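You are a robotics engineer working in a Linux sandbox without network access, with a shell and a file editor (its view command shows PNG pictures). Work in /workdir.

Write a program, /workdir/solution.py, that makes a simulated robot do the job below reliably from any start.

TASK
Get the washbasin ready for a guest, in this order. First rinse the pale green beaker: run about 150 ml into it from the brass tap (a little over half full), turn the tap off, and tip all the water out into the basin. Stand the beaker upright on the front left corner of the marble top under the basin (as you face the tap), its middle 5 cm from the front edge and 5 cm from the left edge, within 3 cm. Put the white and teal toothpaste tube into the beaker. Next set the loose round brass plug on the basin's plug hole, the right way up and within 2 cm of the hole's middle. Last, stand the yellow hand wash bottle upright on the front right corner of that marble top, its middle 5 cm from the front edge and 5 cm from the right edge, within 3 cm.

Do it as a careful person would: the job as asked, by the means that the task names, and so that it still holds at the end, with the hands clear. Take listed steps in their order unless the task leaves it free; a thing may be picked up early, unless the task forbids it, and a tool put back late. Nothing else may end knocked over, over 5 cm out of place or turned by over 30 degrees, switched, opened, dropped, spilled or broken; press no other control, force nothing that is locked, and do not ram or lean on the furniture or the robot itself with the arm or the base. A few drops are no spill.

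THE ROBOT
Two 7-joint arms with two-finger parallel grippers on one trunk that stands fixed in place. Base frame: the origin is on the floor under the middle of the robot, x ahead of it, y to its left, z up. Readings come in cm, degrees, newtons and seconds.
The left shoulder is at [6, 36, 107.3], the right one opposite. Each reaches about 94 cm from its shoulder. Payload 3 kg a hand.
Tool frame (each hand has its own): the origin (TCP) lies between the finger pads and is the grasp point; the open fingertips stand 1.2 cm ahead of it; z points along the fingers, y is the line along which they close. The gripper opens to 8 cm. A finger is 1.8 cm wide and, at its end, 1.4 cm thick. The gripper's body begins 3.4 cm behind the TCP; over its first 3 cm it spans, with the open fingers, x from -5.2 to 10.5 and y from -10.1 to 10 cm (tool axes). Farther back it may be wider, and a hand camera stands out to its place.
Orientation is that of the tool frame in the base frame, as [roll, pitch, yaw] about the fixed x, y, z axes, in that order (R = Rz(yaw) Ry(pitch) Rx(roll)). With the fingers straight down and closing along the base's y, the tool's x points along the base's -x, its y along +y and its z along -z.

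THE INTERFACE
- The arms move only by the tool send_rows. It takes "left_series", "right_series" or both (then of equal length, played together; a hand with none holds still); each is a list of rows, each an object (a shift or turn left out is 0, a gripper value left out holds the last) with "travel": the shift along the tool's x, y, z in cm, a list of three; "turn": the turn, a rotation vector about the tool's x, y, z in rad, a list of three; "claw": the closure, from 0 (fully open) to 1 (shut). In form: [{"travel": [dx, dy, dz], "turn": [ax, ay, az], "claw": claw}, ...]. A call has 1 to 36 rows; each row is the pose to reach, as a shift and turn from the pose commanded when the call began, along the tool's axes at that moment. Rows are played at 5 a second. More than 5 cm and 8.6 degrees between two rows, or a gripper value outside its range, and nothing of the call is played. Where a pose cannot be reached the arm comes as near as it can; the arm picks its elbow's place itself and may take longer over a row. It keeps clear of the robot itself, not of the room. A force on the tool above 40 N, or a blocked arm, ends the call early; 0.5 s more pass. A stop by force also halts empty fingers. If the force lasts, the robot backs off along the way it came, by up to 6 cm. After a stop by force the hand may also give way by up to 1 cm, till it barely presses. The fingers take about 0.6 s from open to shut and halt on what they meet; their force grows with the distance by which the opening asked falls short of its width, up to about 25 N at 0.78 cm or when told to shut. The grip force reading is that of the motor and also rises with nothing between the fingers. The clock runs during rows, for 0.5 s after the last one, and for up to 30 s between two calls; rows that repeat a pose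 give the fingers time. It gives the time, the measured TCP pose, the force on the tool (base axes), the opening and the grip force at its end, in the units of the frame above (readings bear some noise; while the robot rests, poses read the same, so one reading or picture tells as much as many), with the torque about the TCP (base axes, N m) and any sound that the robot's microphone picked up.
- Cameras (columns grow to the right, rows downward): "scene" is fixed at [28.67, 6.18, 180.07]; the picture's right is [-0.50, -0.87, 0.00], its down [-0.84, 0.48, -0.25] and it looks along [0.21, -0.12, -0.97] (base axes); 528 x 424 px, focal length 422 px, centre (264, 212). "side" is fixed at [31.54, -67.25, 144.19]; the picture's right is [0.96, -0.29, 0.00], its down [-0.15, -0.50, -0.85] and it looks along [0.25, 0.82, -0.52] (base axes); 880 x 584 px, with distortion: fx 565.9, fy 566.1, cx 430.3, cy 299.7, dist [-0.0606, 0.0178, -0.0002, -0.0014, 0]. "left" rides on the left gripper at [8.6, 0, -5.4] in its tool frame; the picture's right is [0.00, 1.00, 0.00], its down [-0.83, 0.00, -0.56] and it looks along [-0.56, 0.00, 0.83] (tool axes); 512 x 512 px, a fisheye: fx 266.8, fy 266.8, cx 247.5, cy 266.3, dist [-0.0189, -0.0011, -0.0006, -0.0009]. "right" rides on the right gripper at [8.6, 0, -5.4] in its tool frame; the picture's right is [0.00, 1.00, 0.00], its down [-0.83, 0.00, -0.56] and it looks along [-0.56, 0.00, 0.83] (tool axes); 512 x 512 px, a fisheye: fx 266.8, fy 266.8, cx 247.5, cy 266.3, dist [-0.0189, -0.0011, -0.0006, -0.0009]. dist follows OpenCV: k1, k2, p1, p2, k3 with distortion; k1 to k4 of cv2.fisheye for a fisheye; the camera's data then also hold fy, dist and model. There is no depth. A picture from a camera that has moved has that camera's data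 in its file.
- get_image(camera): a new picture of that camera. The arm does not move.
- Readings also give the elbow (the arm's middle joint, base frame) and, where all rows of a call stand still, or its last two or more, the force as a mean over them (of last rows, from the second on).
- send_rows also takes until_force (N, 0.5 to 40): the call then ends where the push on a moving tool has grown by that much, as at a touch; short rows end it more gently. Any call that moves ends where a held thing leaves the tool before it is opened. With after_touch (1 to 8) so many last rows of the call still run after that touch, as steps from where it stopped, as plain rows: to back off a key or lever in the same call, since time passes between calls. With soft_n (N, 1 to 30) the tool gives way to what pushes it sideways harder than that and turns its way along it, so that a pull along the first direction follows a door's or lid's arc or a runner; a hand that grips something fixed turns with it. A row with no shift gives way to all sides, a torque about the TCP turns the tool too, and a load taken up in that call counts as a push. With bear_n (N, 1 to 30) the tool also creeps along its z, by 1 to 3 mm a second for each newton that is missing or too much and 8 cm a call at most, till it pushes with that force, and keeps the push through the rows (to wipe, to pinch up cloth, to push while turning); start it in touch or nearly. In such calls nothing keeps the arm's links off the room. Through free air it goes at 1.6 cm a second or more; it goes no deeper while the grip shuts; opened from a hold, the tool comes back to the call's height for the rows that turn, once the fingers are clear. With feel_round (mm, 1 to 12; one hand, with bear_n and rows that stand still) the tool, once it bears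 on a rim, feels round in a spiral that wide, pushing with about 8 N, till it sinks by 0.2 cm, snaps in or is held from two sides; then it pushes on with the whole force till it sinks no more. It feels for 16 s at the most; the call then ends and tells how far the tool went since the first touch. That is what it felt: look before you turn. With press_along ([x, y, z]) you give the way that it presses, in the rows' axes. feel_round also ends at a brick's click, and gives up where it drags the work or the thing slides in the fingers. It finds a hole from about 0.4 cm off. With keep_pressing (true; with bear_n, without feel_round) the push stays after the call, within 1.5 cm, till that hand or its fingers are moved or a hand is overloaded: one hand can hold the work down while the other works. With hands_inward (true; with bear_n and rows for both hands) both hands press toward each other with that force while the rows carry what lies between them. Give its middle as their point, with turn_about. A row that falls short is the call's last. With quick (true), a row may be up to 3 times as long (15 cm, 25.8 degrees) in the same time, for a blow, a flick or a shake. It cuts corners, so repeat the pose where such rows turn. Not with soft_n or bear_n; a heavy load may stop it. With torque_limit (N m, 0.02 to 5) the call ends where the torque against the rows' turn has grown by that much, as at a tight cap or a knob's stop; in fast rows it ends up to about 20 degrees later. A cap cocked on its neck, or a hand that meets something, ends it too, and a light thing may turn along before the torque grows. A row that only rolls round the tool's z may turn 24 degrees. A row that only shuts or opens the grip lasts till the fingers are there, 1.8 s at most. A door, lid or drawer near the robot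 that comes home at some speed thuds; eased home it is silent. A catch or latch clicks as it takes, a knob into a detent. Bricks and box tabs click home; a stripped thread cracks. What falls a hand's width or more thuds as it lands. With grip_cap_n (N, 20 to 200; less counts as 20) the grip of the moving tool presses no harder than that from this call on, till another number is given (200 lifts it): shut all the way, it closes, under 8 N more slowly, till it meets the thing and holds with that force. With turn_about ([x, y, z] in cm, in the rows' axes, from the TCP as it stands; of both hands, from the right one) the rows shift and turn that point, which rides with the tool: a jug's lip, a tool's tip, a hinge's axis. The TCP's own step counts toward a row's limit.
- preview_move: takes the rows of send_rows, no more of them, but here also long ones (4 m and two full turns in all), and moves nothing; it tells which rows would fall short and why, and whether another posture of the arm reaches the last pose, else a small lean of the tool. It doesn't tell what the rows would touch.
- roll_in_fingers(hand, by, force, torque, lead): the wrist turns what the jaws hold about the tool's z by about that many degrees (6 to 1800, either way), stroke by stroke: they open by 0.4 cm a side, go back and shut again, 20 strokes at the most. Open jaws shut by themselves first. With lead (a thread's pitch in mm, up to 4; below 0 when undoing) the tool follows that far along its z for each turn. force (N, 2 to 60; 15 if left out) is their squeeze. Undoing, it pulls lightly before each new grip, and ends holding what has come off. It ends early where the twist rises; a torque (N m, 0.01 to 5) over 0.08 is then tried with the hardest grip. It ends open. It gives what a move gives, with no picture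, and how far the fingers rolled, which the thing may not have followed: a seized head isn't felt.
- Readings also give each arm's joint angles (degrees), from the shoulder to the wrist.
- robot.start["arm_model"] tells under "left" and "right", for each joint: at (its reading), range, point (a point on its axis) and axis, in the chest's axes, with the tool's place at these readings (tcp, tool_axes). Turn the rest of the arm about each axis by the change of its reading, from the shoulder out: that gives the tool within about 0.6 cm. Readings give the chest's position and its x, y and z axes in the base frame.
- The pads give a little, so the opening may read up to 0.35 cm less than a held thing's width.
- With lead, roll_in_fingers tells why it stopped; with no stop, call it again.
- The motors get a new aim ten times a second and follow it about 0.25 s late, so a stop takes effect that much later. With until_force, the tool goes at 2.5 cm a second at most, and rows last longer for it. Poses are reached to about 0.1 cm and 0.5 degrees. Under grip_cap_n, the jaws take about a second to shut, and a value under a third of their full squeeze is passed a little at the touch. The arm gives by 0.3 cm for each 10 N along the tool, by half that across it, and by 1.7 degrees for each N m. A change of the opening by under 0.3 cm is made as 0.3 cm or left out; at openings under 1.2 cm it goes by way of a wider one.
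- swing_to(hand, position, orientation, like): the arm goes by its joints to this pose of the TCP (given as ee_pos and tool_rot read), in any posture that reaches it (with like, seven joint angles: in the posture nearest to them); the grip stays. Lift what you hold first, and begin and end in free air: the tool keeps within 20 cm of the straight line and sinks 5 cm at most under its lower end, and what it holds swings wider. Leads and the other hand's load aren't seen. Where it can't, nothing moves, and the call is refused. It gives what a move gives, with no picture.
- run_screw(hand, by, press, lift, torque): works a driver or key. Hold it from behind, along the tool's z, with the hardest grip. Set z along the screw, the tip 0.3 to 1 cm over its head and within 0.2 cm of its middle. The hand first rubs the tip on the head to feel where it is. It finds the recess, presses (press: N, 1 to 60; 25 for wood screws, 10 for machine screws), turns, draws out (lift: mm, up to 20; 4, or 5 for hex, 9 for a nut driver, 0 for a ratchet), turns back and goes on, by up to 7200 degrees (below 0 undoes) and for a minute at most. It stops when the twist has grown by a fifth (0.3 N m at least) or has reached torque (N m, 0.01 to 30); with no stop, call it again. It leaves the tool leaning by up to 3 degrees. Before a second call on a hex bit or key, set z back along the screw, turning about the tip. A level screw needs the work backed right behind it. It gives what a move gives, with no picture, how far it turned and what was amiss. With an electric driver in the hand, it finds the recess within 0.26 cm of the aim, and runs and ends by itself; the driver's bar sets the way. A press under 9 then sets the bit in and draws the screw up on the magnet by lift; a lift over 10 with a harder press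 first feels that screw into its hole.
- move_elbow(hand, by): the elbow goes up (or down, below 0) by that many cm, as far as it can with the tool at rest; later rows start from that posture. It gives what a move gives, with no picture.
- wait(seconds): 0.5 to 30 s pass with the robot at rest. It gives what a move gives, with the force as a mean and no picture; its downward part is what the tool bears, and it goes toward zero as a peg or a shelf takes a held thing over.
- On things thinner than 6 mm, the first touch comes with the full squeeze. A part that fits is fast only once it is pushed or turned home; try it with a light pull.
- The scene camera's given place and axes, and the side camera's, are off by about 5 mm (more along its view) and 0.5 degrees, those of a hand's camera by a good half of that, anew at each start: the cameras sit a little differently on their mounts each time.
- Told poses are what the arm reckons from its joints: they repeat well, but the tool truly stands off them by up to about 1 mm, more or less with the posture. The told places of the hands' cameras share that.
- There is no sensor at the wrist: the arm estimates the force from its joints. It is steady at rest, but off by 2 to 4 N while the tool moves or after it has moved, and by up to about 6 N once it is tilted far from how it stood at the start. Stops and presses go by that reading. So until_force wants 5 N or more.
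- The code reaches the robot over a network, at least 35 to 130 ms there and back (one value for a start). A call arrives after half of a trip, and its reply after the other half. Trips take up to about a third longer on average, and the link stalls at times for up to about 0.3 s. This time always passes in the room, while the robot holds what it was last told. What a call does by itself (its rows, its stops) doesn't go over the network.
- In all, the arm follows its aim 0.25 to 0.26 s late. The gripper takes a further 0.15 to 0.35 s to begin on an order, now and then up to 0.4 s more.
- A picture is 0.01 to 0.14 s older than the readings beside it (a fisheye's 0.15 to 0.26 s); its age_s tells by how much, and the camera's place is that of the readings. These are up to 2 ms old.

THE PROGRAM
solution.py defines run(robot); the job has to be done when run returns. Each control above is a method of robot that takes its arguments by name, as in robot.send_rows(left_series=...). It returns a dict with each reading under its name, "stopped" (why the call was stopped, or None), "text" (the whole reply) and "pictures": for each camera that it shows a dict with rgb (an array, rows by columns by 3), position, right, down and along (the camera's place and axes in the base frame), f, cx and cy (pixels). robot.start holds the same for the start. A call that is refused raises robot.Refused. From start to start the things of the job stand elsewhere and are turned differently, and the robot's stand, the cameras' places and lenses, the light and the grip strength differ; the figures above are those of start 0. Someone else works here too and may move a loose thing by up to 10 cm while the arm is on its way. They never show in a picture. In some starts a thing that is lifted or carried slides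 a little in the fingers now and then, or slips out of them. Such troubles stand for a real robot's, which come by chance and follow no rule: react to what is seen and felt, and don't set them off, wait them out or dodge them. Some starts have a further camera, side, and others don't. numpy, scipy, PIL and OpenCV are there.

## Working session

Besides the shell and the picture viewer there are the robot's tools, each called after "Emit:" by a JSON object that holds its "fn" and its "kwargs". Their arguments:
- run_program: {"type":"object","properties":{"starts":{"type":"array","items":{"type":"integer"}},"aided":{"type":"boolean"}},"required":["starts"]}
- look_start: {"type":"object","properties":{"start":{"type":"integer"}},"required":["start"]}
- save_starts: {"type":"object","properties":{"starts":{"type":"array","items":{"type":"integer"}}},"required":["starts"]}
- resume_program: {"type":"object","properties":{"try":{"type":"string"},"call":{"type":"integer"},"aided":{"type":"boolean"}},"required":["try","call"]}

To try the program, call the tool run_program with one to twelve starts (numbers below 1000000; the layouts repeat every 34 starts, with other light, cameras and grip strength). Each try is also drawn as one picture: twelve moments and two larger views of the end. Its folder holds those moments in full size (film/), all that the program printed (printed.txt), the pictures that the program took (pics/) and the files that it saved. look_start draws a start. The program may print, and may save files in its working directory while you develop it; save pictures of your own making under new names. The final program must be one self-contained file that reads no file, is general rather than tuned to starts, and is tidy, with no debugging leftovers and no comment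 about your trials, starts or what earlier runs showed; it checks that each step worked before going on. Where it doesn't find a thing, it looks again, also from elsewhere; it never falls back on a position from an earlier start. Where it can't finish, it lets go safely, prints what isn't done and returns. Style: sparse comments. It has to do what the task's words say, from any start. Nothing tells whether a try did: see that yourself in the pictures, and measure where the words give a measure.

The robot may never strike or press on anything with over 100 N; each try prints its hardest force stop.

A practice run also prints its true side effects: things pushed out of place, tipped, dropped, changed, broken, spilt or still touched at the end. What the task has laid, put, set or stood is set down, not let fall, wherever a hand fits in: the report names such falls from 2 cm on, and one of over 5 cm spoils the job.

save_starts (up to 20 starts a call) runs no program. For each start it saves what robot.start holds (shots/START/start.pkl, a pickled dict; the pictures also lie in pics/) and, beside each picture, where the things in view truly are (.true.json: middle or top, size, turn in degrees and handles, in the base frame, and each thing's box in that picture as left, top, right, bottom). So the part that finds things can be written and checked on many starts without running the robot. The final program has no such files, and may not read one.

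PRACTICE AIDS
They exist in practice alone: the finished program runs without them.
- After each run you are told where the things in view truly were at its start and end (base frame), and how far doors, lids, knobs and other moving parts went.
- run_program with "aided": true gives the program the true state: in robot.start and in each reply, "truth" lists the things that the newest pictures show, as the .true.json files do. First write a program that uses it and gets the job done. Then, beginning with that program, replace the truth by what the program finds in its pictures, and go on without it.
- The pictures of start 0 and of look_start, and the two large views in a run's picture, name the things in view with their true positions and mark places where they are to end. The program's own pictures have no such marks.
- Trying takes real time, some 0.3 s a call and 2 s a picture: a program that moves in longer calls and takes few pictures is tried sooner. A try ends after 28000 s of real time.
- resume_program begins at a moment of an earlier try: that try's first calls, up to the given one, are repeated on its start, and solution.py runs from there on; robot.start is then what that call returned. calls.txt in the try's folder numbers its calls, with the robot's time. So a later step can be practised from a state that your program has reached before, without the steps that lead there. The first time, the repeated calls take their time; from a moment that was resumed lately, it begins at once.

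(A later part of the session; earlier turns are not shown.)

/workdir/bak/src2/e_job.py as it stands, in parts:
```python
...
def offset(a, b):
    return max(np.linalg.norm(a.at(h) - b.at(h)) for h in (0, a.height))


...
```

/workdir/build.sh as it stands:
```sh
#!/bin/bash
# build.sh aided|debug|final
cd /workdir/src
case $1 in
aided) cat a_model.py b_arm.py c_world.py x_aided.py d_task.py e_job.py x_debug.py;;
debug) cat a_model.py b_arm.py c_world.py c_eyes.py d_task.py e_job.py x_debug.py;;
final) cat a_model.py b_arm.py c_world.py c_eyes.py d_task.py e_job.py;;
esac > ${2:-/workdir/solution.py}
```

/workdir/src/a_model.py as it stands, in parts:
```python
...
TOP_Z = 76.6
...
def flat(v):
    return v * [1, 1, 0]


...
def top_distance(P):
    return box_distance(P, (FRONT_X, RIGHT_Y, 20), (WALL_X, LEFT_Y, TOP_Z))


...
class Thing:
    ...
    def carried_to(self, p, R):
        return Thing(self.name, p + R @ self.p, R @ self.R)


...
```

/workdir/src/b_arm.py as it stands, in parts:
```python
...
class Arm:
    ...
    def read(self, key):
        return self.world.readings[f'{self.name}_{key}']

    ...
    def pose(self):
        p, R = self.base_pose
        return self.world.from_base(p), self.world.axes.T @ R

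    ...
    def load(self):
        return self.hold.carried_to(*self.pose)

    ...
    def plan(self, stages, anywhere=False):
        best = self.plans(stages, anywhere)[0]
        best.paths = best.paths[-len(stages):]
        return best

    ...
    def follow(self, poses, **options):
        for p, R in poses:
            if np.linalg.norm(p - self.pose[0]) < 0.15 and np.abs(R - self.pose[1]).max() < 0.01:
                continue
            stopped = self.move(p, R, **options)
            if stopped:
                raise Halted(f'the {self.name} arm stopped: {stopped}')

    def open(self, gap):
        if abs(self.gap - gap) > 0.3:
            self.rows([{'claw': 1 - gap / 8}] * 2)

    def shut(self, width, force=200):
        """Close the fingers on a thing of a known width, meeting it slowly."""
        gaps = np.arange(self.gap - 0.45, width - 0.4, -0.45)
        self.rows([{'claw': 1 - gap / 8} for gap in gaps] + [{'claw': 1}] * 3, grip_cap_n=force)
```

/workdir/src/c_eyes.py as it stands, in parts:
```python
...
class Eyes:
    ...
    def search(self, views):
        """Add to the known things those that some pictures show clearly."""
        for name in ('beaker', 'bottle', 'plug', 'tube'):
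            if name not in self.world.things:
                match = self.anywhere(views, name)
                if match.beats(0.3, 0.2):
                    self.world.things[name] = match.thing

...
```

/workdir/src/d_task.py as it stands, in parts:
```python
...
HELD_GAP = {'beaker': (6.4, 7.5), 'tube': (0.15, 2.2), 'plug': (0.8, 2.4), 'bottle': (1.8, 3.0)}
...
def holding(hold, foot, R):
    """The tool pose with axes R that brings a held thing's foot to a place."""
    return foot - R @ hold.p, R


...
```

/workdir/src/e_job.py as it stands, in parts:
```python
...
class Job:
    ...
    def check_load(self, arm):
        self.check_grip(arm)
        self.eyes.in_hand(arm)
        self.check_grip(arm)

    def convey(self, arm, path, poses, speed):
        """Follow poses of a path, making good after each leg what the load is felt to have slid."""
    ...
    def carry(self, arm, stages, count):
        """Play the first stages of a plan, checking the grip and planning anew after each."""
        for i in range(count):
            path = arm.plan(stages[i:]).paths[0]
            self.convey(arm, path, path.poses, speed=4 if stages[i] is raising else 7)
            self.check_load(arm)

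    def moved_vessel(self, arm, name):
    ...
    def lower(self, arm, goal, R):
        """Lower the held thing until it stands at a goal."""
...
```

Emit:
{"fn": "run_program", "kwargs": {"starts": [192,193,194,195,196,197,198,199,200,201,202,203], "aided": true}}

```text
start 192: the program ran to its end; ended at 480 s after 213 calls; force stops 0; side effects: none; picture: runs/026_start192/film.png
truly, at the start (base frame, cm): rinsing beaker middle [42.5, 23.1, 81.0], turned -24.0 degrees; basin middle [60.4, 4.4, 83.9], turned 0.0 degrees; vanity top middle [59.6, 3.9, 76.0], turned 0.0 degrees; toothpaste tube middle [44.0, -15.0, 84.8], turned 0.0 degrees; basin plug middle [54.0, -16.0, 78.1], turned 0.0 degrees; plug hole top [60.4, 4.4, 78.7], turned 0.0 degrees; hand wash bottle middle [69.9, -16.5, 85.0], turned -8.0 degrees; temperature knob middle [77.0, 12.3, 112.2], turned to 0.0 degrees (shut -45.0, open 45.0); tap lever middle [76.0, 12.3, 107.1], turned to 0.0 degrees (shut 0.0, open 48.0); bottle cap middle [69.9, -16.5, 93.0], turned -8.0 degrees
truly, at the end (base frame, cm): rinsing beaker middle [44.2, 22.4, 81.0], turned -24.0 degrees; basin middle [60.4, 4.4, 83.9], turned 0.0 degrees; vanity top middle [59.6, 3.9, 76.0], turned 0.0 degrees; toothpaste tube middle [44.1, 22.4, 85.3], turned -1.0 degrees; basin plug middle [60.4, 4.4, 80.2], turned -28.0 degrees; plug hole top [60.4, 4.4, 78.7], turned 0.0 degrees; hand wash bottle middle [44.4, -14.4, 85.0], turned -8.0 degrees
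truly, parts that move: temperature knob turns from -45 (shut) to 45 (open) degrees: 0 at the start, -0.2 to 1 on the way, 1 at the end; tap lever turns from 0 (shut) to 48 (open) degrees: 0 at the start, 0 to 10.1 on the way, -0 at the end; vanity drawer slides from 0 (shut) to 300 (open) mm: 0 at the start, 0 to 0 on the way, 0 at the end

start 193: the program ran to its end; ended at 458 s after 201 calls; force stops 0; side effects: none; picture: runs/026_start193/film.png
truly, at the start (base frame, cm): rinsing beaker middle [46.1, 12.4, 81.0], turned 104.0 degrees; basin middle [60.4, -5.6, 83.9], turned 0.0 degrees; vanity top middle [59.6, -6.1, 76.0], turned 0.0 degrees; toothpaste tube middle [44.0, -25.0, 84.8], turned 0.0 degrees; basin plug middle [55.0, -27.3, 78.1], turned 92.0 degrees; plug hole top [60.4, -5.6, 78.7], turned 0.0 degrees; hand wash bottle middle [77.3, -24.1, 85.0], turned -98.0 degrees; bottle cap middle [77.3, -24.1, 93.0], turned -98.0 degrees; temperature knob middle [77.0, 2.3, 112.2], turned to 0.0 degrees (shut -45.0, open 45.0); tap lever middle [76.0, 2.3, 107.1], turned to 0.0 degrees (shut 0.0, open 48.0)
truly, at the end (base frame, cm): rinsing beaker middle [44.2, 12.4, 81.0], turned 120.0 degrees; basin middle [60.4, -5.6, 83.9], turned 0.0 degrees; vanity top middle [59.6, -6.1, 76.0], turned 0.0 degrees; toothpaste tube middle [44.2, 12.2, 85.3], turned 1.0 degrees; basin plug middle [60.4, -5.5, 80.2], turned 47.0 degrees; plug hole top [60.4, -5.6, 78.7], turned 0.0 degrees; hand wash bottle middle [44.2, -24.2, 85.0], turned -8.0 degrees; bar of soap middle [23.1, -87.0, 79.0], turned -90.0 degrees; soap dish middle [23.1, -87.0, 77.8], turned -90.0 degrees
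truly, parts that move: temperature knob turns from -45 (shut) to 45 (open) degrees: 0 at the start, -0.8 to 0 on the way, -0.1 at the end; tap lever turns from 0 (shut) to 48 (open) degrees: 0 at the start, 0 to 9.3 on the way, -0 at the end; vanity drawer slides from 0 (shut) to 300 (open) mm: 0 at the start, 0 to 0 on the way, 0 at the end

start 194: the program ran to its end; ended at 570 s after 263 calls; force stops 0; side effects: toothpaste on the floor; picture: runs/026_start194/film.png
truly, at the start (base frame, cm): rinsing beaker middle [53.5, 24.1, 81.0], turned 175.0 degrees; basin middle [60.4, 4.4, 83.9], turned 0.0 degrees; vanity top middle [59.6, 3.9, 76.0], turned 0.0 degrees; toothpaste tube middle [43.3, -15.1, 84.8], turned -158.0 degrees; basin plug middle [54.0, -16.0, 78.1], turned 0.0 degrees; plug hole top [60.4, 4.4, 78.7], turned 0.0 degrees; hand wash bottle middle [70.9, -16.1, 85.0], turned 85.0 degrees; temperature knob middle [77.0, 12.3, 112.2], turned to 0.0 degrees (shut -45.0, open 45.0); bottle cap middle [70.9, -16.1, 93.0], turned 85.0 degrees; tap lever middle [76.0, 12.3, 107.1], turned to 0.0 degrees (shut 0.0, open 48.0)
truly, at the end (base frame, cm): rinsing beaker middle [44.3, 22.3, 81.0], turned 171.0 degrees; basin middle [60.4, 4.4, 83.9], turned 0.0 degrees; vanity top middle [59.6, 3.9, 76.0], turned 0.0 degrees; toothpaste tube middle [60.1, -38.9, 1.1], turned -155.0 degrees; basin plug middle [54.0, -16.0, 78.1], turned 0.0 degrees; plug hole top [60.4, 4.4, 78.7], turned 0.0 degrees; hand wash bottle middle [70.9, -16.1, 85.0], turned 85.0 degrees
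truly, parts that move: temperature knob turns from -45 (shut) to 45 (open) degrees: 0 at the start, -0.9 to 0.3 on the way, 0.3 at the end; tap lever turns from 0 (shut) to 48 (open) degrees: 0 at the start, 0 to 9.4 on the way, 0 at the end; vanity drawer slides from 0 (shut) to 300 (open) mm: 0 at the start, 0 to 0 on the way, 0 at the end; soap pump slides from 0 (shut) to 13 (open) mm: -0 at the start, -0 to -0 on the way, -0 at the end
right: row 19: held thing left tool; commanded p | tube is not in fingers | not found: tube | Not done: put tube into beaker | Not done: set plug on plug hole | Not done: stand bottle on right corner

start 195: the program ran to its end; ended at 496 s after 215 calls; force stops 0; side effects: none; picture: runs/026_start195/film.png
truly, at the start (base frame, cm): rinsing beaker middle [32.7, 16.0, 81.0], turned 45.0 degrees; basin middle [53.7, 10.5, 83.9], turned 45.0 degrees; vanity top middle [53.5, 9.5, 76.0], turned 45.0 degrees; toothpaste tube middle [55.9, -14.9, 84.8], turned 45.0 degrees; basin plug middle [63.6, -8.5, 78.1], turned 45.0 degrees; plug hole top [53.7, 10.5, 78.7], turned 45.0 degrees; hand wash bottle middle [72.1, 1.3, 85.0], turned 57.0 degrees; temperature knob middle [59.9, 27.7, 112.2], turned to 0.0 degrees (shut -45.0, open 45.0); tap lever middle [59.2, 27.1, 107.1], turned to 0.0 degrees (shut 0.0, open 48.0); bottle cap middle [72.1, 1.3, 93.0], turned 57.0 degrees
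truly, at the end (base frame, cm): rinsing beaker middle [29.7, 11.6, 81.0], turned 60.0 degrees; basin middle [53.7, 10.5, 83.9], turned 45.0 degrees; vanity top middle [53.5, 9.5, 76.0], turned 45.0 degrees; toothpaste tube middle [29.7, 11.5, 85.3], turned 47.0 degrees; basin plug middle [53.7, 10.4, 80.2], turned 28.0 degrees; plug hole top [53.7, 10.5, 78.7], turned 45.0 degrees; hand wash bottle middle [55.7, -14.3, 85.0], turned 57.0 degrees; temperature knob middle [59.9, 27.7, 112.2], turned to 0.6 degrees (shut -45.0, open 45.0); tap lever middle [59.2, 27.1, 107.1], turned to -0.0 degrees (shut 0.0, open 48.0)
truly, parts that move: temperature knob turns from -45 (shut) to 45 (open) degrees: 0 at the start, -0.3 to 0.6 on the way, 0.6 at the end; tap lever turns from 0 (shut) to 48 (open) degrees: 0 at the start, 0 to 9.4 on the way, -0 at the end

start 196: the program ran to its end; ended at 470 s after 205 calls; force stops 0; side effects: none; picture: runs/026_start196/film.png
truly, at the start (base frame, cm): rinsing beaker middle [27.4, 11.0, 81.0], turned 129.0 degrees; basin middle [53.7, 10.5, 83.9], turned 45.0 degrees; vanity top middle [53.5, 9.5, 76.0], turned 45.0 degrees; toothpaste tube middle [56.7, -14.9, 84.8], turned 132.0 degrees; basin plug middle [63.6, -8.5, 78.1], turned 45.0 degrees; plug hole top [53.7, 10.5, 78.7], turned 45.0 degrees; hand wash bottle middle [73.2, 2.5, 85.0], turned 38.0 degrees; temperature knob middle [59.9, 27.7, 112.2], turned to 0.0 degrees (shut -45.0, open 45.0); tap lever middle [59.2, 27.1, 107.1], turned to 0.0 degrees (shut 0.0, open 48.0)
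truly, at the end (base frame, cm): rinsing beaker middle [29.7, 11.5, 81.0], turned 109.0 degrees; basin middle [53.7, 10.5, 83.9], turned 45.0 degrees; vanity top middle [53.5, 9.5, 76.0], turned 45.0 degrees; toothpaste tube middle [29.7, 11.3, 85.3], turned 130.0 degrees; basin plug middle [53.7, 10.5, 80.2], turned 31.0 degrees; plug hole top [53.7, 10.5, 78.7], turned 45.0 degrees; hand wash bottle middle [55.8, -14.2, 85.0], turned 38.0 degrees; temperature knob middle [59.9, 27.7, 112.2], turned to 0.6 degrees (shut -45.0, open 45.0); tap lever middle [59.2, 27.1, 107.1], turned to -0.0 degrees (shut 0.0, open 48.0)
truly, parts that move: temperature knob turns from -45 (shut) to 45 (open) degrees: 0 at the start, -0.5 to 0.6 on the way, 0.6 at the end; tap lever turns from 0 (shut) to 48 (open) degrees: 0 at the start, 0 to 9.4 on the way, -0 at the end; vanity drawer slides from 0 (shut) to 300 (open) mm: 0 at the start, 0 to 0 on the way, 0 at the end

start 197: the program ran to its end; ended at 442 s after 189 calls; force stops 0; side effects: none; picture: runs/026_start197/film.png
truly, at the start (base frame, cm): rinsing beaker middle [52.7, 20.7, 81.0], turned 103.0 degrees; basin middle [70.4, 4.4, 83.9], turned 0.0 degrees; vanity top middle [69.6, 3.9, 76.0], turned 0.0 degrees; toothpaste tube middle [54.0, -15.0, 84.8], turned 0.0 degrees; basin plug middle [64.0, -16.0, 78.1], turned 0.0 degrees; plug hole top [70.4, 4.4, 78.7], turned 0.0 degrees; hand wash bottle middle [73.6, -15.7, 85.0], turned -85.0 degrees; bottle cap middle [73.6, -15.7, 93.0], turned -85.0 degrees; temperature knob middle [87.0, 12.3, 112.2], turned to 0.0 degrees (shut -45.0, open 45.0); tap lever middle [86.0, 12.3, 107.1], turned to 0.0 degrees (shut 0.0, open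 48.0)
truly, at the end (base frame, cm): rinsing beaker middle [54.3, 22.3, 81.0], turned 73.0 degrees; basin middle [70.4, 4.4, 83.9], turned 0.0 degrees; vanity top middle [69.6, 3.9, 76.0], turned 0.0 degrees; toothpaste tube middle [54.2, 22.2, 85.3], turned 0.0 degrees; basin plug middle [70.4, 4.4, 80.2], turned -1.0 degrees; plug hole top [70.4, 4.4, 78.7], turned 0.0 degrees; hand wash bottle middle [54.3, -14.4, 85.0], turned -85.0 degrees; bottle cap middle [54.3, -14.4, 93.0], turned -85.0 degrees
truly, parts that move: temperature knob turns from -45 (shut) to 45 (open) degrees: 0 at the start, 0 to 1.8 on the way, 1.8 at the end; tap lever turns from 0 (shut) to 48 (open) degrees: 0 at the start, 0 to 10.2 on the way, -0 at the end; vanity drawer slides from 0 (shut) to 300 (open) mm: 0 at the start, 0 to 0 on the way, 0 at the end

start 198: the program ran to its end; ended at 446 s after 196 calls; force stops 0; side effects: none; picture: runs/026_start198/film.png
truly, at the start (base frame, cm): rinsing beaker middle [36.6, 21.3, 81.0], turned 123.0 degrees; basin middle [60.8, 17.5, 83.9], turned 45.0 degrees; vanity top middle [60.6, 16.6, 76.0], turned 45.0 degrees; toothpaste tube middle [62.9, -7.8, 84.8], turned 45.0 degrees; basin plug middle [71.6, 0.2, 78.1], turned -48.0 degrees; plug hole top [60.8, 17.5, 78.7], turned 45.0 degrees; hand wash bottle middle [78.1, 5.9, 85.0], turned 138.0 degrees; temperature knob middle [66.9, 34.8, 112.2], turned to 0.0 degrees (shut -45.0, open 45.0); tap lever middle [66.3, 34.1, 107.1], turned to 0.0 degrees (shut 0.0, open 48.0); bottle cap middle [78.1, 5.9, 93.0], turned 138.0 degrees
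truly, at the end (base frame, cm): rinsing beaker middle [36.7, 18.7, 81.0], turned 108.0 degrees; basin middle [60.8, 17.5, 83.9], turned 45.0 degrees; vanity top middle [60.6, 16.6, 76.0], turned 45.0 degrees; toothpaste tube middle [36.8, 18.9, 85.3], turned 44.0 degrees; basin plug middle [60.8, 17.5, 80.2], turned -79.0 degrees; plug hole top [60.8, 17.5, 78.7], turned 45.0 degrees; hand wash bottle middle [62.7, -7.3, 85.0], turned 138.0 degrees; temperature knob middle [66.9, 34.8, 112.2], turned to 0.6 degrees (shut -45.0, open 45.0)
truly, parts that move: temperature knob turns from -45 (shut) to 45 (open) degrees: 0 at the start, -0.7 to 0.6 on the way, 0.6 at the end; tap lever turns from 0 (shut) to 48 (open) degrees: 0 at the start, 0 to 10 on the way, 0 at the end; vanity drawer slides from 0 (shut) to 300 (open) mm: 0 at the start, 0 to 0 on the way, 0 at the end

start 199: the program ran to its end; ended at 550 s after 248 calls; force stops 0; side effects: none; picture: runs/026_start199/film.png
truly, at the start (base frame, cm): rinsing beaker middle [40.0, 23.4, 81.0], turned -117.0 degrees; basin middle [55.4, 4.4, 83.9], turned 0.0 degrees; vanity top middle [54.6, 3.9, 76.0], turned 0.0 degrees; toothpaste tube middle [39.0, -15.0, 84.8], turned 0.0 degrees; basin plug middle [49.0, -16.0, 78.1], turned 0.0 degrees; plug hole top [55.4, 4.4, 78.7], turned 0.0 degrees; hand wash bottle middle [66.0, -16.2, 85.0], turned -94.0 degrees; temperature knob middle [72.0, 12.3, 112.2], turned to 0.0 degrees (shut -45.0, open 45.0); tap lever middle [71.0, 12.3, 107.1], turned to 0.0 degrees (shut 0.0, open 48.0); bottle cap middle [66.0, -16.2, 93.0], turned -94.0 degrees
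truly, at the end (base frame, cm): rinsing beaker middle [39.0, 22.3, 81.0], turned -117.0 degrees; basin middle [55.4, 4.4, 83.9], turned 0.0 degrees; vanity top middle [54.6, 3.9, 76.0], turned 0.0 degrees; toothpaste tube middle [39.0, 22.4, 85.3], turned 16.0 degrees; basin plug middle [55.4, 4.4, 80.2], turned -48.0 degrees; plug hole top [55.4, 4.4, 78.7], turned 0.0 degrees; hand wash bottle middle [39.3, -14.3, 85.0], turned -109.0 degrees; bottle cap middle [39.3, -14.3, 93.0], turned -109.0 degrees; bar of soap middle [38.0, -80.0, 79.0], turned -90.0 degrees
truly, parts that move: temperature knob turns from -45 (shut) to 45 (open) degrees: 0 at the start, -0.8 to 0.6 on the way, 0.5 at the end; tap lever turns from 0 (shut) to 48 (open) degrees: 0 at the start, 0 to 9.8 on the way, -0 at the end; vanity drawer slides from 0 (shut) to 300 (open) mm: 0 at the start, 0 to 0 on the way, 0 at the end; soap pump slides from 0 (shut) to 13 (open) mm: -0 at the start, -0 to -0 on the way, -0 at the end
OFF beaker [-15.5  18.3  76.6] lean 0 err [-0.2

start 200: the program ran to its end; ended at 510 s after 216 calls; force stops 0; side effects: none; picture: runs/026_start200/film.png
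truly, at the start (base frame, cm): rinsing beaker middle [39.8, 30.2, 81.0], turned 45.0 degrees; basin middle [60.8, 24.6, 83.9], turned 45.0 degrees; vanity top middle [60.6, 23.6, 76.0], turned 45.0 degrees; toothpaste tube middle [62.9, -0.7, 84.8], turned 45.0 degrees; basin plug middle [70.7, 5.6, 78.1], turned 45.0 degrees; plug hole top [60.8, 24.6, 78.7], turned 45.0 degrees; hand wash bottle middle [83.2, 20.8, 85.0], turned -39.0 degrees; temperature knob middle [66.9, 41.9, 112.2], turned to 0.0 degrees (shut -45.0, open 45.0); tap lever middle [66.3, 41.2, 107.1], turned to 0.0 degrees (shut 0.0, open 48.0)
truly, at the end (base frame, cm): rinsing beaker middle [36.8, 26.0, 81.0], turned 75.0 degrees; basin middle [60.8, 24.6, 83.9], turned 45.0 degrees; vanity top middle [60.6, 23.6, 76.0], turned 45.0 degrees; toothpaste tube middle [36.7, 26.0, 85.3], turned 75.0 degrees; basin plug middle [60.9, 24.6, 80.2], turned 45.0 degrees; plug hole top [60.8, 24.6, 78.7], turned 45.0 degrees; hand wash bottle middle [62.7, -0.1, 85.0], turned -84.0 degrees; eucalyptus bunch middle [10.3, 81.0, 57.9], turned 45.0 degrees; tap lever middle [66.2, 41.2, 107.1], turned to -0.0 degrees (shut 0.0, open 48.0)
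truly, parts that move: temperature knob turns from -45 (shut) to 45 (open) degrees: 0 at the start, -0.4 to 0.4 on the way, 0.3 at the end; tap lever turns from 0 (shut) to 48 (open) degrees: 0 at the start, 0 to 10.1 on the way, -0 at the end; vanity drawer slides from 0 (shut) to 300 (open) mm: 0 at the start, 0 to 0 on the way, 0 at the end

start 201: the program ran to its end; ended at 457 s after 192 calls; force stops 0; side effects: none; picture: runs/026_start201/film.png
truly, at the start (base frame, cm): rinsing beaker middle [59.5, 23.2, 81.0], turned 0.0 degrees; basin middle [70.4, 4.4, 83.9], turned 0.0 degrees; vanity top middle [69.6, 3.9, 76.0], turned 0.0 degrees; toothpaste tube middle [54.0, -15.0, 84.8], turned 0.0 degrees; basin plug middle [51.6, -7.4, 78.1], turned 4.0 degrees; plug hole top [70.4, 4.4, 78.7], turned 0.0 degrees; hand wash bottle middle [83.3, -16.2, 85.0], turned 178.0 degrees; bottle cap middle [83.3, -16.2, 93.0], turned 178.0 degrees; temperature knob middle [87.0, 12.3, 112.2], turned to 0.0 degrees (shut -45.0, open 45.0); tap lever middle [86.0, 12.3, 107.1], turned to 0.0 degrees (shut 0.0, open 48.0)
truly, at the end (base frame, cm): rinsing beaker middle [54.1, 22.2, 81.0], turned 30.0 degrees; basin middle [70.4, 4.4, 83.9], turned 0.0 degrees; vanity top middle [69.6, 3.9, 76.0], turned 0.0 degrees; toothpaste tube middle [54.2, 22.2, 85.3], turned 2.0 degrees; basin plug middle [70.4, 4.3, 80.2], turned 4.0 degrees; plug hole top [70.4, 4.4, 78.7], turned 0.0 degrees; hand wash bottle middle [54.1, -14.6, 85.0], turned -167.0 degrees; bottle cap middle [54.1, -14.6, 93.0], turned -167.0 degrees
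truly, parts that move: temperature knob turns from -45 (shut) to 45 (open) degrees: 0 at the start, -0.2 to 1.3 on the way, 1.3 at the end; tap lever turns from 0 (shut) to 48 (open) degrees: 0 at the start, 0 to 10.1 on the way, 0 at the end; vanity drawer slides from 0 (shut) to 300 (open) mm: 0 at the start, 0 to 0 on the way, 0 at the end

start 202: the program ran to its end; ended at 471 s after 209 calls; force stops 0; side effects: none; picture: runs/026_start202/film.png
truly, at the start (base frame, cm): rinsing beaker middle [54.8, 22.1, 81.0], turned 160.0 degrees; basin middle [70.4, 4.4, 83.9], turned 0.0 degrees; vanity top middle [69.6, 3.9, 76.0], turned 0.0 degrees; toothpaste tube middle [54.0, -15.0, 84.8], turned 0.0 degrees; basin plug middle [62.2, -15.1, 78.1], turned -4.0 degrees; plug hole top [70.4, 4.4, 78.7], turned 0.0 degrees; hand wash bottle middle [78.2, -15.8, 85.0], turned -93.0 degrees; temperature knob middle [87.0, 12.3, 112.2], turned to 0.0 degrees (shut -45.0, open 45.0); tap lever middle [86.0, 12.3, 107.1], turned to 0.0 degrees (shut 0.0, open 48.0); bottle cap middle [78.2, -15.8, 93.0], turned -93.0 degrees
truly, at the end (base frame, cm): rinsing beaker middle [54.1, 22.1, 81.0], turned 149.0 degrees; basin middle [70.4, 4.4, 83.9], turned 0.0 degrees; vanity top middle [69.6, 3.9, 76.0], turned 0.0 degrees; toothpaste tube middle [54.4, 22.1, 85.3], turned 3.0 degrees; basin plug middle [70.3, 4.3, 80.6], turned -33.0 degrees; plug hole top [70.4, 4.4, 78.7], turned 0.0 degrees; hand wash bottle middle [54.2, -14.5, 85.0], turned -93.0 degrees; bottle cap middle [54.2, -14.5, 93.0], turned -93.0 degrees
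truly, parts that move: temperature knob turns from -45 (shut) to 45 (open) degrees: 0 at the start, -0.4 to 0.6 on the way, 0.6 at the end; tap lever turns from 0 (shut) to 48 (open) degrees: 0 at the start, 0 to 9.5 on the way, -0 at the end; vanity drawer slides from 0 (shut) to 300 (open) mm: 0 at the start, 0 to 0 on the way, 0 at the end
OFF plug [ 0.2  0.3 78.7] lean 2 err [ 0.3  0.5

start 203: the program ran to its end; ended at 509 s after 219 calls; force stops 0; side effects: none; picture: runs/026_start203/film.png
truly, at the start (base frame, cm): rinsing beaker middle [33.4, 25.3, 81.0], turned 54.0 degrees; basin middle [53.7, 17.5, 83.9], turned 45.0 degrees; vanity top middle [53.5, 16.6, 76.0], turned 45.0 degrees; toothpaste tube middle [55.9, -7.8, 84.8], turned 45.0 degrees; basin plug middle [65.7, 0.5, 78.1], turned -128.0 degrees; plug hole top [53.7, 17.5, 78.7], turned 45.0 degrees; hand wash bottle middle [76.2, 13.8, 85.0], turned -39.0 degrees; temperature knob middle [59.9, 34.8, 112.2], turned to 0.0 degrees (shut -45.0, open 45.0); tap lever middle [59.2, 34.2, 107.1], turned to 0.0 degrees (shut 0.0, open 48.0); bottle cap middle [76.2, 13.8, 93.0], turned -39.0 degrees
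truly, at the end (base frame, cm): rinsing beaker middle [29.7, 18.8, 81.0], turned 54.0 degrees; basin middle [53.7, 17.5, 83.9], turned 45.0 degrees; vanity top middle [53.5, 16.6, 76.0], turned 45.0 degrees; toothpaste tube middle [29.7, 18.6, 85.3], turned 106.0 degrees; basin plug middle [53.7, 17.5, 80.2], turned -144.0 degrees; plug hole top [53.7, 17.5, 78.7], turned 45.0 degrees; hand wash bottle middle [55.6, -7.2, 85.0], turned -39.0 degrees; temperature knob middle [59.9, 34.8, 112.2], turned to 0.8 degrees (shut -45.0, open 45.0); tap lever middle [59.1, 34.2, 107.1], turned to 0.0 degrees (shut 0.0, open 48.0)
truly, parts that move: temperature knob turns from -45 (shut) to 45 (open) degrees: 0 at the start, -0.2 to 0.8 on the way, 0.8 at the end; tap lever turns from 0 (shut) to 48 (open) degrees: 0 at the start, 0 to 10.3 on the way, 0 at the end; vanity drawer slides from 0 (shut) to 300 (open) mm: 0 at the start, 0 to 0 on the way, 0 at the end
```

```bash
cd /workdir && cat ev_lines.sh; grep -n "held thing left" runs/026_start194/log.txt | cut -c1-300; ./ev_lines.sh 026_start194 "held thing left" 24 12 | cut -c1-260
```

```text
#!/bin/bash
# ev_lines.sh run pattern before after
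grep -v "travel<\|plan .* cost" runs/$1/log.txt | grep -B${3:-3} -A${4:-3} "$2" | sed -E 's/ q \[[^]]*\]//; s/<move_over_rim//; s/stopped in //; s/ +/ /g' | cut -c1-${5:-150}
154:#142 339.1 convey<carry<move_over_rim r [-14.5 -16.3 107.3] q [ 58 -15 -25 133  -7  61  14] F [0.0, 0.3, -2.4] gap 0.0 23.8  stopped in row 19 (right hand): the held thing left the tool; the commanded pose is now th  
155:Trouble: the right arm stopped: stopped in row 19 (right hand): the held thing left the tool; the commanded pose is now the measured one
#113 275.3 pour<rinse r [ -7.8 -4. 103.2] F [0.0, -4.4, -0.8] gap 6.77 28.3 
#114 277.4 pour<rinse r [ -7.8 -3.9 101.1] F [-1.2, -4.7, -1.4] gap 6.77 28.0 
#115 279.8 pour<rinse r [-7.3 -2.8 98.6] F [-1.2, -5.9, -1.3] gap 6.77 28.5 
 held beaker [-6.7 -2.8 93.2] lean 0 err [-0.3 0. -0. ] true tilt 1 0.0 ev0.35 s0.77 ev0.34 s0.77 pic 20
#117 283.2 convey<set_down<stand_beaker r [-8.2 4.8 99.1] F [-0.6, -5.4, -3.0] gap 6.77 28.3 
#118 287.4 convey<set_down<stand_beaker r [-16.8 17.6 99.2] F [-0.4, -4.2, -3.7] gap 6.77 28.3 
#119 291.3 convey<set_down<stand_beaker r [-16.8 17.7 85.1] F [-1.2, -4.2, -3.2] gap 6.77 28.0 
 held beaker [-16.1 18. 79.6] lean 0 err [-0.2 -0. -0.1] true tilt 0 0.0 ev0.38 s0.77 ev0.38 s0.77 pic 21
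#121 293.5 lower<set_down<stand_beaker r [-16.8 17.6 83.6] F [0.0, -3.4, -3.2] gap 6.77 28.7 
#122 296.3 lower<set_down<stand_beaker r [-16.7 17.6 82. ] F [-0.5, -3.8, -0.5] gap 6.77 28.2 row 10 (right hand): the force on the tool changed by as
#123 297.6 open<set_down<stand_beaker r [-16.7 17.6 82. ] F [-0.4, -3.7, -0.2] gap 7.97 0.0 
#124 300.2 set_down<stand_beaker r [-20.9 16.7 86.3] F [-0.7, -4.6, -1.9] gap 7.97 0.0 
#125 301.7 set_down<stand_beaker r [-25. 15.6 90.5] F [0.0, -4.2, -2.1] gap 7.97 0.0 
 confirm beaker ev0.52 s0.96 [-16.1 17.8 76.6] lean 0 err [-0.2 -0.1 -0. ] true tilt 0 | top ev0.52 s0.96 [-16.1 17.9 76.6] pic 22
#127 306.6 open<pick r [-25. 15.7 90.5] F [0.1, -4.1, -2.4] gap 4.46 0.1 
 confirm tube ev0.29 s0.74 [-17.2 -19.6 76.6] lean 0 err [-0.1 -0.1 0. ] true tilt 0 | top ev0.29 s0.74 [-17.2 -19.6 76.6] pic 23
#134 319.5 pick<put_tube r [-17.1 -19.6 94.4] F [1.0, -0.9, -0.2] gap 4.46 0.1 
 confirm tube ev0.19 s0.54 [-17.2 -19.5 76.6] lean 0 err [-0.2 -0. 0. ] true tilt 0 | top ev0.19 s0.54 [-17.3 -19.6 76.6] pic 24
#136 324.9 pick<put_tube r [-17.3 -19.5 90.3] F [0.2, 0.1, 1.0] gap 4.46 0.1 
#137 327.8 shut<pick r [-17.3 -19.5 90.3] F [-0.2, -0.7, 0.3] gap 1.2 30.3 
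 held tube [-17.3 -19.4 76.5] lean 0 err [-0.2 -0. -0.1] true tilt 1 0.0 ev0.16 s0.53 ev0.20 s0.53 pic 25
#139 331.1 convey<carry r [-17.3 -19.6 91.9] F [0.2, -0.5, -3.3] gap 1.2 30.8 
#140 333.3 convey<carry r [-14.5 -16.2 91.8] F [-1.0, -0.9, 0.1] gap 0.84 31.0 
#141 334.8 convey<carry r [-14.5 -16.3 93.5] F [0.4, -0.2, -2.5] gap 0.84 30.4 
#142 339.1 convey<carry r [-14.5 -16.3 107.3] F [0.0, 0.3, -2.4] gap 0.0 23.8 row 19 (right hand): the held thing left the tool; the commanded pose is
Trouble: the right arm stopped: row 19 (right hand): the held thing left the tool; the commanded pose is now the measured one
the tube is not in the fingers
 any tube 2 ev0.01 s0.08 [18.3 -2.2 76.6] lean 0 err [18.6 41.2 83.8] true tilt 97
 any tube 4 ev0.09 s1.23 [-11.7 20.4 76.6] lean 0 err [-11.4 63.8 83.8] true tilt 97
 any tube 5 ev0.15 s1.68 [-11.6 20.4 76.6] lean 0 err [-11.2 63.8 83.8] true tilt 97
 any tube 5 ev0.10 s1.00 [16.2 13.5 76.6] lean 0 err [16.5 56.8 83.8] true tilt 97
 any tube 5 ev0.04 s0.19 [18. -3.9 76.6] lean 0 err [18.3 39.4 83.8] true tilt 97
 any tube 5 ev0.01 s2.60 [-11.1 20.5 76.6] lean 0 err [-10.8 63.8 83.8] true tilt 97
 any tube 5 ev0.06 s2.14 [-11.6 20.4 76.6] lean 0 err [-11.3 63.8 83.8] true tilt 97
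 any tube 5 ev0.07 s1.45 [-11.7 20.4 76.6] lean 0 err [-11.3 63.8 83.8] true tilt 97
 any tube 5 ev-0.02 s1.91 [-11.4 20.4 76.6] lean 0 err [-11.1 63.8 83.8] true tilt 97
 any tube 5 ev0.04 s1.24 [-19.9 12.7 76.6] lean 0 err [-19.5 56. 83.8] true tilt 97
 any tube 5 ev0.05 s1.37 [16.3 13.5 76.6] lean 0 err [16.6 56.9 83.8] true tilt 97
```

View /workdir/runs/026_start194/film.png

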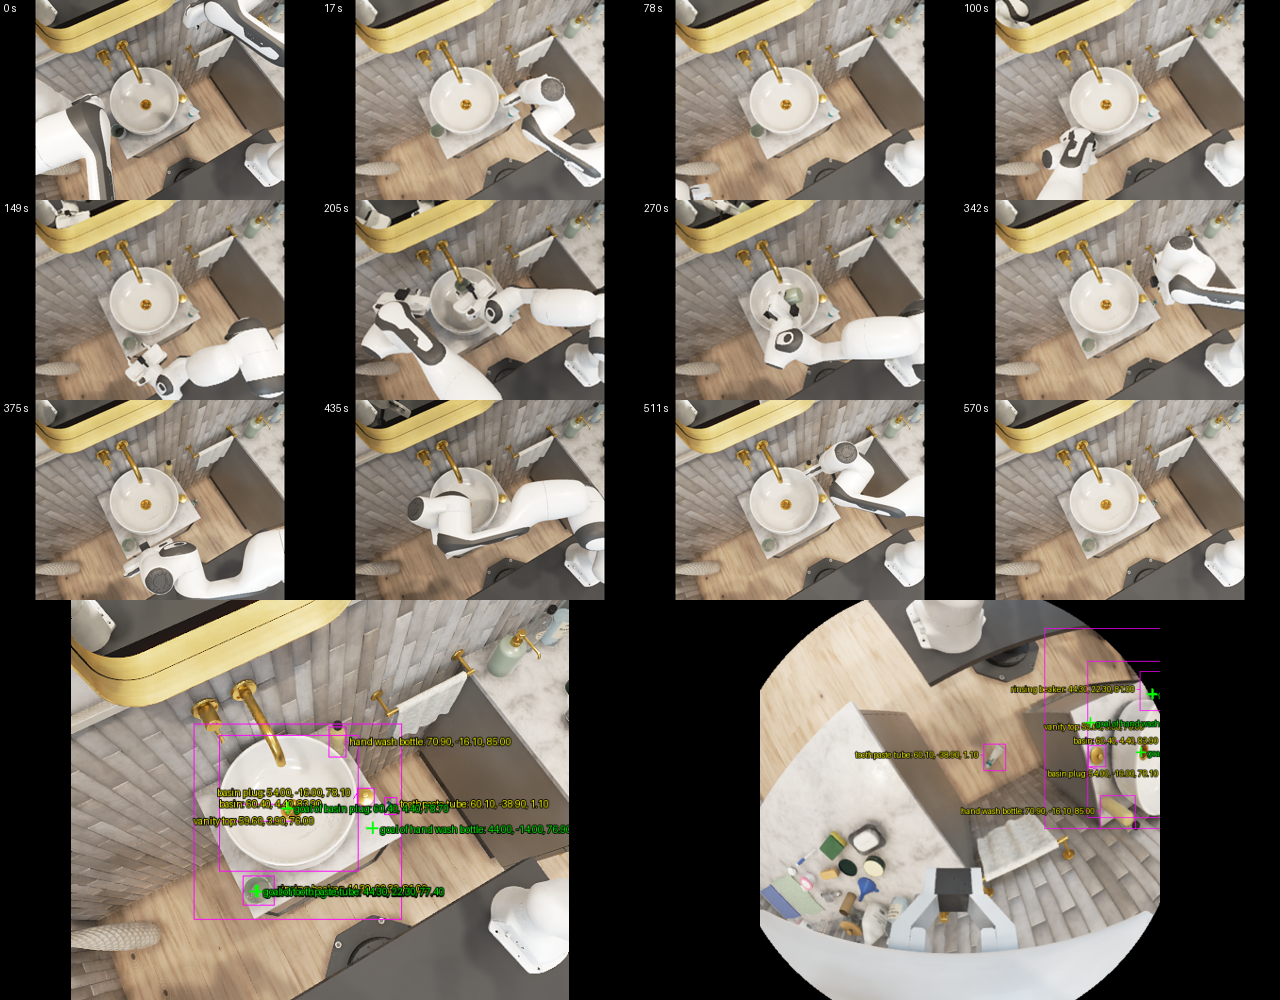

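```bash
cd /workdir && cat > t32.py <<'EOF'
import re,glob
for f in sorted(glob.glob('runs/0[12]*_start*/log.txt')):
    if int(f[5:8])<12: continue
    L=[l for l in open(f) if l.startswith('#') or 'held' in l or 'Trouble' in l or 'not in' in l or 'SLID' in l]
    name=None; prev=None; out=[]
    for i,l in enumerate(L):
        m=re.match(r'#(\d+) ([\d.]+) (\S+) ([lr]) \[([^\]]*)\].* gap ([\d.]+) ([\d.]+)(.*)',l)
        if not m:
            if l.startswith('SLID'): out.append(' '.join(l.split()[:2])+' '+re.search(r'tilt \d+ ([\d.]+)',l).group(1) if 'tilt' in l else l[:20])
            continue
        n,t,fn,h,p,gap,gf,rest=m.groups(); gap=float(gap); p=[float(x) for x in p.split()]; t=float(t)
        if fn.startswith('shut'):
            prev=(gap,p,t,h); g0=(gap,p,t)
            name={True:'beaker'}.get(gap>6, 'bottle' if p[2]>92 and gap>1.8 else 'tube' if 88<p[2]<93 else 'plug' if p[2]<84 else 'lever'); 
            if name=='lever': prev=None
            continue
        if fn.startswith('open') and prev and h==prev[3]: prev=None; continue
        if prev and h==prev[3]:
            if 'left the tool' in rest or gap<0.1:
                out.append(f'OUT {name} dz {p[2]-g0[1][2]:.1f} dt {t-g0[2]:.1f} gap before {prev[0]}'); prev=None; continue
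            if abs(gap-prev[0])>0.06:
                out.append(f'slide {name} {prev[0]}->{gap} dz {prev[1][2]-g0[1][2]:.1f}..{p[2]-g0[1][2]:.1f} dt {t-g0[2]:.1f}')
            prev=(gap,p,t,h)
    if out: print(f[5:-8], ' | '.join(out))
EOF
python t32.py
```

```text
013_start24 slide beaker 6.75->6.68 dz 17.2..17.1 dt 23.2 | SLID beaker [0.  0.1 | SLID beaker [0.3 0.  | SLID beaker [0.3 0.1 | slide tube 1.23->1.01 dz 17.2..11.5 dt 22.3 | SLID tube [-0. -0. -
013_start25 slide tube 1.2->1.28 dz 0.0..1.5 dt 2.5 | slide tube 1.28->0.86 dz 1.5..1.5 dt 4.5 | SLID tube [ 0.6  0.  | slide tube 0.86->0.76 dz 17.1..17.1 dt 19.4 | SLID tube [ 0.6 -0.1 | OUT plug dz 1.5 dt 2.7 gap before 1.62 | SLID plug [ 0.1  0.1
013_start28 SLID beaker [ 0.2 -0 | SLID beaker [ 0.1 -0 | slide tube 1.22->1.1 dz 11.6..2.0 dt 27.7
013_start7 slide tube 1.23->1.14 dz 17.1..17.1 dt 14.9 | OUT plug dz 8.8 dt 9.1 gap before 1.65 | SLID plug [-0.1  0.1 | SLID plug [-0.1 -0. 
015_start137 OUT tube dz 6.4 dt 7.3 gap before 1.22 | SLID tube 1.1
015_start141 slide tube 1.14->1.02 dz 17.1..16.9 dt 16.0
015_start143 OUT plug dz 1.5 dt 5.0 gap before 1.63
015_start144 slide tube 1.2->1.06 dz 17.2..17.2 dt 21.9 | slide tube 1.06->0.99 dz 11.5..2.1 dt 29.9
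015_start147 OUT tube dz 8.2 dt 7.5 gap before 1.22
016_start149 slide tube 1.2->1.14 dz 1.5..17.0 dt 11.3
016_start150 slide tube 1.2->1.05 dz 17.1..17.2 dt 15.9 | slide plug 1.62->1.55 dz 0.0..1.5 dt 3.3 | OUT plug dz 9.8 dt 8.4 gap before 1.55 | OUT plug dz 9.0 dt 6.9 gap before 1.62
016_start155 slide tube 1.22->1.04 dz 17.1..11.5 dt 23.3
016_start156 slide tube 1.13->1.0 dz 1.5..17.1 dt 10.6 | slide tube 1.0->0.91 dz 17.5..11.8 dt 23.7
017_start161 slide beaker 6.99->6.93 dz 17.2..17.0 dt 24.4 | SLID beaker 1.5 | slide tube 1.22->0.87 dz 0.0..1.5 dt 3.4 | slide tube 0.85->0.56 dz 1.6..17.0 dt 10.4 | slide tube 0.56->0.48 dz 17.0..17.1 dt 16.6
017_start162 OUT plug dz 1.5 dt 7.6 gap before 1.64
017_start165 slide tube 1.2->1.02 dz 17.1..17.1 dt 17.2
017_start166 slide tube 1.22->1.11 dz 11.4..2.0 dt 29.7
017_start167 slide beaker 6.86->6.95 dz 1.5..1.6 dt 10.3 | slide tube 1.2->1.04 dz 17.0..17.0 dt 21.6
017_start169 slide beaker 6.99->6.87 dz 1.3..1.4 dt 9.2
017_start184 slide tube 1.22->1.07 dz 17.1..17.1 dt 16.6
018_start160 slide tube 1.25->0.91 dz 0.0..1.5 dt 3.6 | OUT plug dz 1.5 dt 5.9 gap before 1.64
018_start165 slide tube 1.12->0.97 dz 18.6..10.3 dt 29.4
018_start172 slide tube 1.22->0.92 dz 0.0..1.4 dt 3.4 | slide tube 0.92->0.86 dz 1.4..2.7 dt 4.8
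018_start173 slide tube 1.23->1.16 dz 18.5..18.6 dt 21.9
018_start174 SLID tube 1.4 | slide tube 1.2->1.08 dz 18.7..18.6 dt 21.9
018_start176 OUT beaker dz 9.9 dt 11.1 gap before 7.03
018_start177 OUT tube dz 7.9 dt 7.8 gap before 1.2 | slide tube 1.12->1.06 dz 18.5..18.5 dt 16.0
025_start180 slide beaker 6.84->6.77 dz 1.6..17.1 dt 16.8
025_start181 OUT tube dz 15.9 dt 9.8 gap before 1.22
025_start187 slide beaker 6.77->6.88 dz 1.5..1.5 dt 11.9 | SLID beaker 1.5 | slide tube 1.22->0.85 dz 0.0..1.6 dt 3.6 | slide tube 0.85->0.78 dz 20.1..20.3 dt 24.0
025_start188 slide tube 1.22->1.1 dz 1.5..18.6 dt 11.2
025_start189 OUT tube dz 5.2 dt 7.2 gap before 1.22 | SLID tube 2.0
025_start190 slide beaker 6.83->6.77 dz 1.3..16.8 dt 16.2
025_start191 slide beaker 6.88->7.03 dz 0.0..1.7 dt 9.3 | SLID beaker 1.1 | OUT tube dz 15.2 dt 9.8 gap before 1.22 | SLID tube 1.9
026_start192 slide tube 1.24->1.14 dz 18.5..18.3 dt 21.9
026_start194 slide beaker 6.84->6.77 dz 17.1..17.1 dt 27.9 | slide tube 1.2->0.84 dz 1.6..1.5 dt 5.5 | OUT tube dz 17.0 dt 11.3 gap before 0.84
026_start197 slide tube 1.22->1.16 dz 1.4..18.5 dt 10.9
026_start202 slide tube 1.23->0.88 dz 0.0..1.6 dt 3.5 | slide tube 0.85->0.72 dz 20.3..20.4 dt 19.0
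```

```bash
cd /workdir && for r in 013_start25 017_start161 018_start160 018_start172 025_start187 026_start202; do echo == $r; grep -E "^(   held|SLID|HELD_OFF) tube" runs/$r/log.txt | cut -c1-130; done; echo; grep -hE "^(   held|SLID|HELD_OFF) tube" runs/02[56]*/log.txt | sed -E 's/.*true tilt ([0-9]+).*/\1/' | sort -n | uniq -c
```

```text
== 013_start25
   held tube [0.  0.  0.1] 0 0
SLID tube [ 0.6  0.  -1.4] 3 0
SLID tube [ 0.6 -0.1 -1.8] 3 0
== 017_start161
   held tube [-16.4 -19.4  76.6] lean 0 err [ 0.1 -0.1 -0.1] true tilt 0 0.0 ev0.16 s0.50 ev0.20 s0.54 pic 20
HELD_OFF tube [-14.6 -16.3  93.6] lean 0 err [-0.4  0.   2.8] true tilt 1 0.0 ev0.10 s0.46 ev0.13 s0.49 pic 21
HELD_OFF tube [-16.4  18.1  88.1] lean 0 err [3.4 0.1 2.7] true tilt 28 0.0 ev-0.05 s0.46 ev-0.02 s0.49 pic 22
== 018_start160
   held tube [-17.  -19.5  76.7] lean 0 err [0.1 0.  0.1] true tilt 0 0.0 ev0.17 s0.47 ev0.20 s0.54 pic 25
   held tube [-14.4 -16.2  95.3] lean 0 err [0.2 0.2 0. ] true tilt 0 0.0 ev0.19 s0.57 ev0.21 s0.61 pic 26
   held tube [-16.1  17.7  95.1] lean 0 err [0.3 0.1 0.1] true tilt 0 0.0 ev0.18 s0.55 ev0.21 s0.57 pic 27
== 018_start172
   held tube [-16.3 -19.4  76.7] lean 0 err [0.1 0.  0. ] true tilt 0 0.0 ev0.18 s0.54 ev0.20 s0.55 pic 20
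HELD_OFF tube [-14.1 -16.2  94.3] lean 3 err [ 0.7  0.1 -1.1] true tilt 0 1.5 ev0.19 s0.55 ev0.21 s0.58 pic 21
   held tube [-16.5  17.9  95.1] lean 0 err [ 0.8 -0.1 -0.1] true tilt 3 0.0 ev0.18 s0.57 ev0.22 s0.60 pic 22
== 025_start187
   held tube [-16.3 -19.3  76.6] lean 0 err [ 0.2  0.  -0. ] true tilt 0 0.0 ev0.17 s0.54 ev0.21 s0.54 pic 20
   held tube [-14.5 -16.3  95.2] lean 0 err [-0.2 -0.1 -0.1] true tilt 1 0.0 ev0.20 s0.56 ev0.20 s0.57 pic 21
   held tube [-16.3  17.7  95.3] lean 0 err [-0.2  0.   0. ] true tilt 0 0.0 ev0.17 s0.57 ev0.20 s0.57 pic 22
== 026_start202
   held tube [-16.3 -19.2  76.6] lean 0 err [ 0.2  0.1 -0. ] true tilt 0 0.0 ev0.16 s0.51 ev0.18 s0.52 pic 20
   held tube [-14.5 -16.4  95.2] lean 0 err [-0.1  0.1 -0.1] true tilt 0 0.0 ev0.15 s0.53 ev0.19 s0.54 pic 21
   held tube [-16.2  17.8  95.2] lean 0 err [-0.2  0.1 -0.1] true tilt 1 0.0 ev0.16 s0.53 ev0.21 s0.57 pic 22

     59 0
      7 1
      3 2
      1 8
      2 9
      1 10
```

```bash
cd /workdir && python - <<'EOF'
s=open('/workdir/src/e_job.py').read()
a='''            path = arm.plan(stages[i:]).paths[0]
            self.convey(arm, path, path.poses, speed=4 if stages[i] is raising else 7)
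            self.check_load(arm)
'''
b='''            path, speed = arm.plan(stages[i:]).paths[0], 4 if stages[i] is raising else 7
            self.convey(arm, path, path.poses[:-1], speed)
            if offset(path.hold, arm.hold) > 1 and top_distance(arm.load.p - 5 * Z) < -2:
                self.regrip(arm, path.hold)
            self.convey(arm, path, path.poses[-1:], speed)
            self.check_load(arm)

    def regrip(self, arm, hold):
        """Stand a load that has slid on the top just under it, and take it again as it was held at first."""
        foot, R = flat(arm.load.p) + TOP_Z * Z, arm.pose[1]
        self.lower(arm, foot, R)
        width = HELD_GAP[hold.name][1]
        arm.open(width + 0.4)
        self.things[hold.name], arm.hold = hold.carried_to(*holding(hold, foot, R)), None
        arm.follow([holding(hold, foot, R)], speed=2.5, until_force=7)
        arm.shut(width)
        arm.hold = hold
        self.check_load(arm)
'''
assert a in s
open('/workdir/src/e_job.py','w').write(s.replace(a,b))
EOF
./build.sh debug && python -c "import solution" && echo ok
```

```text
ok
```

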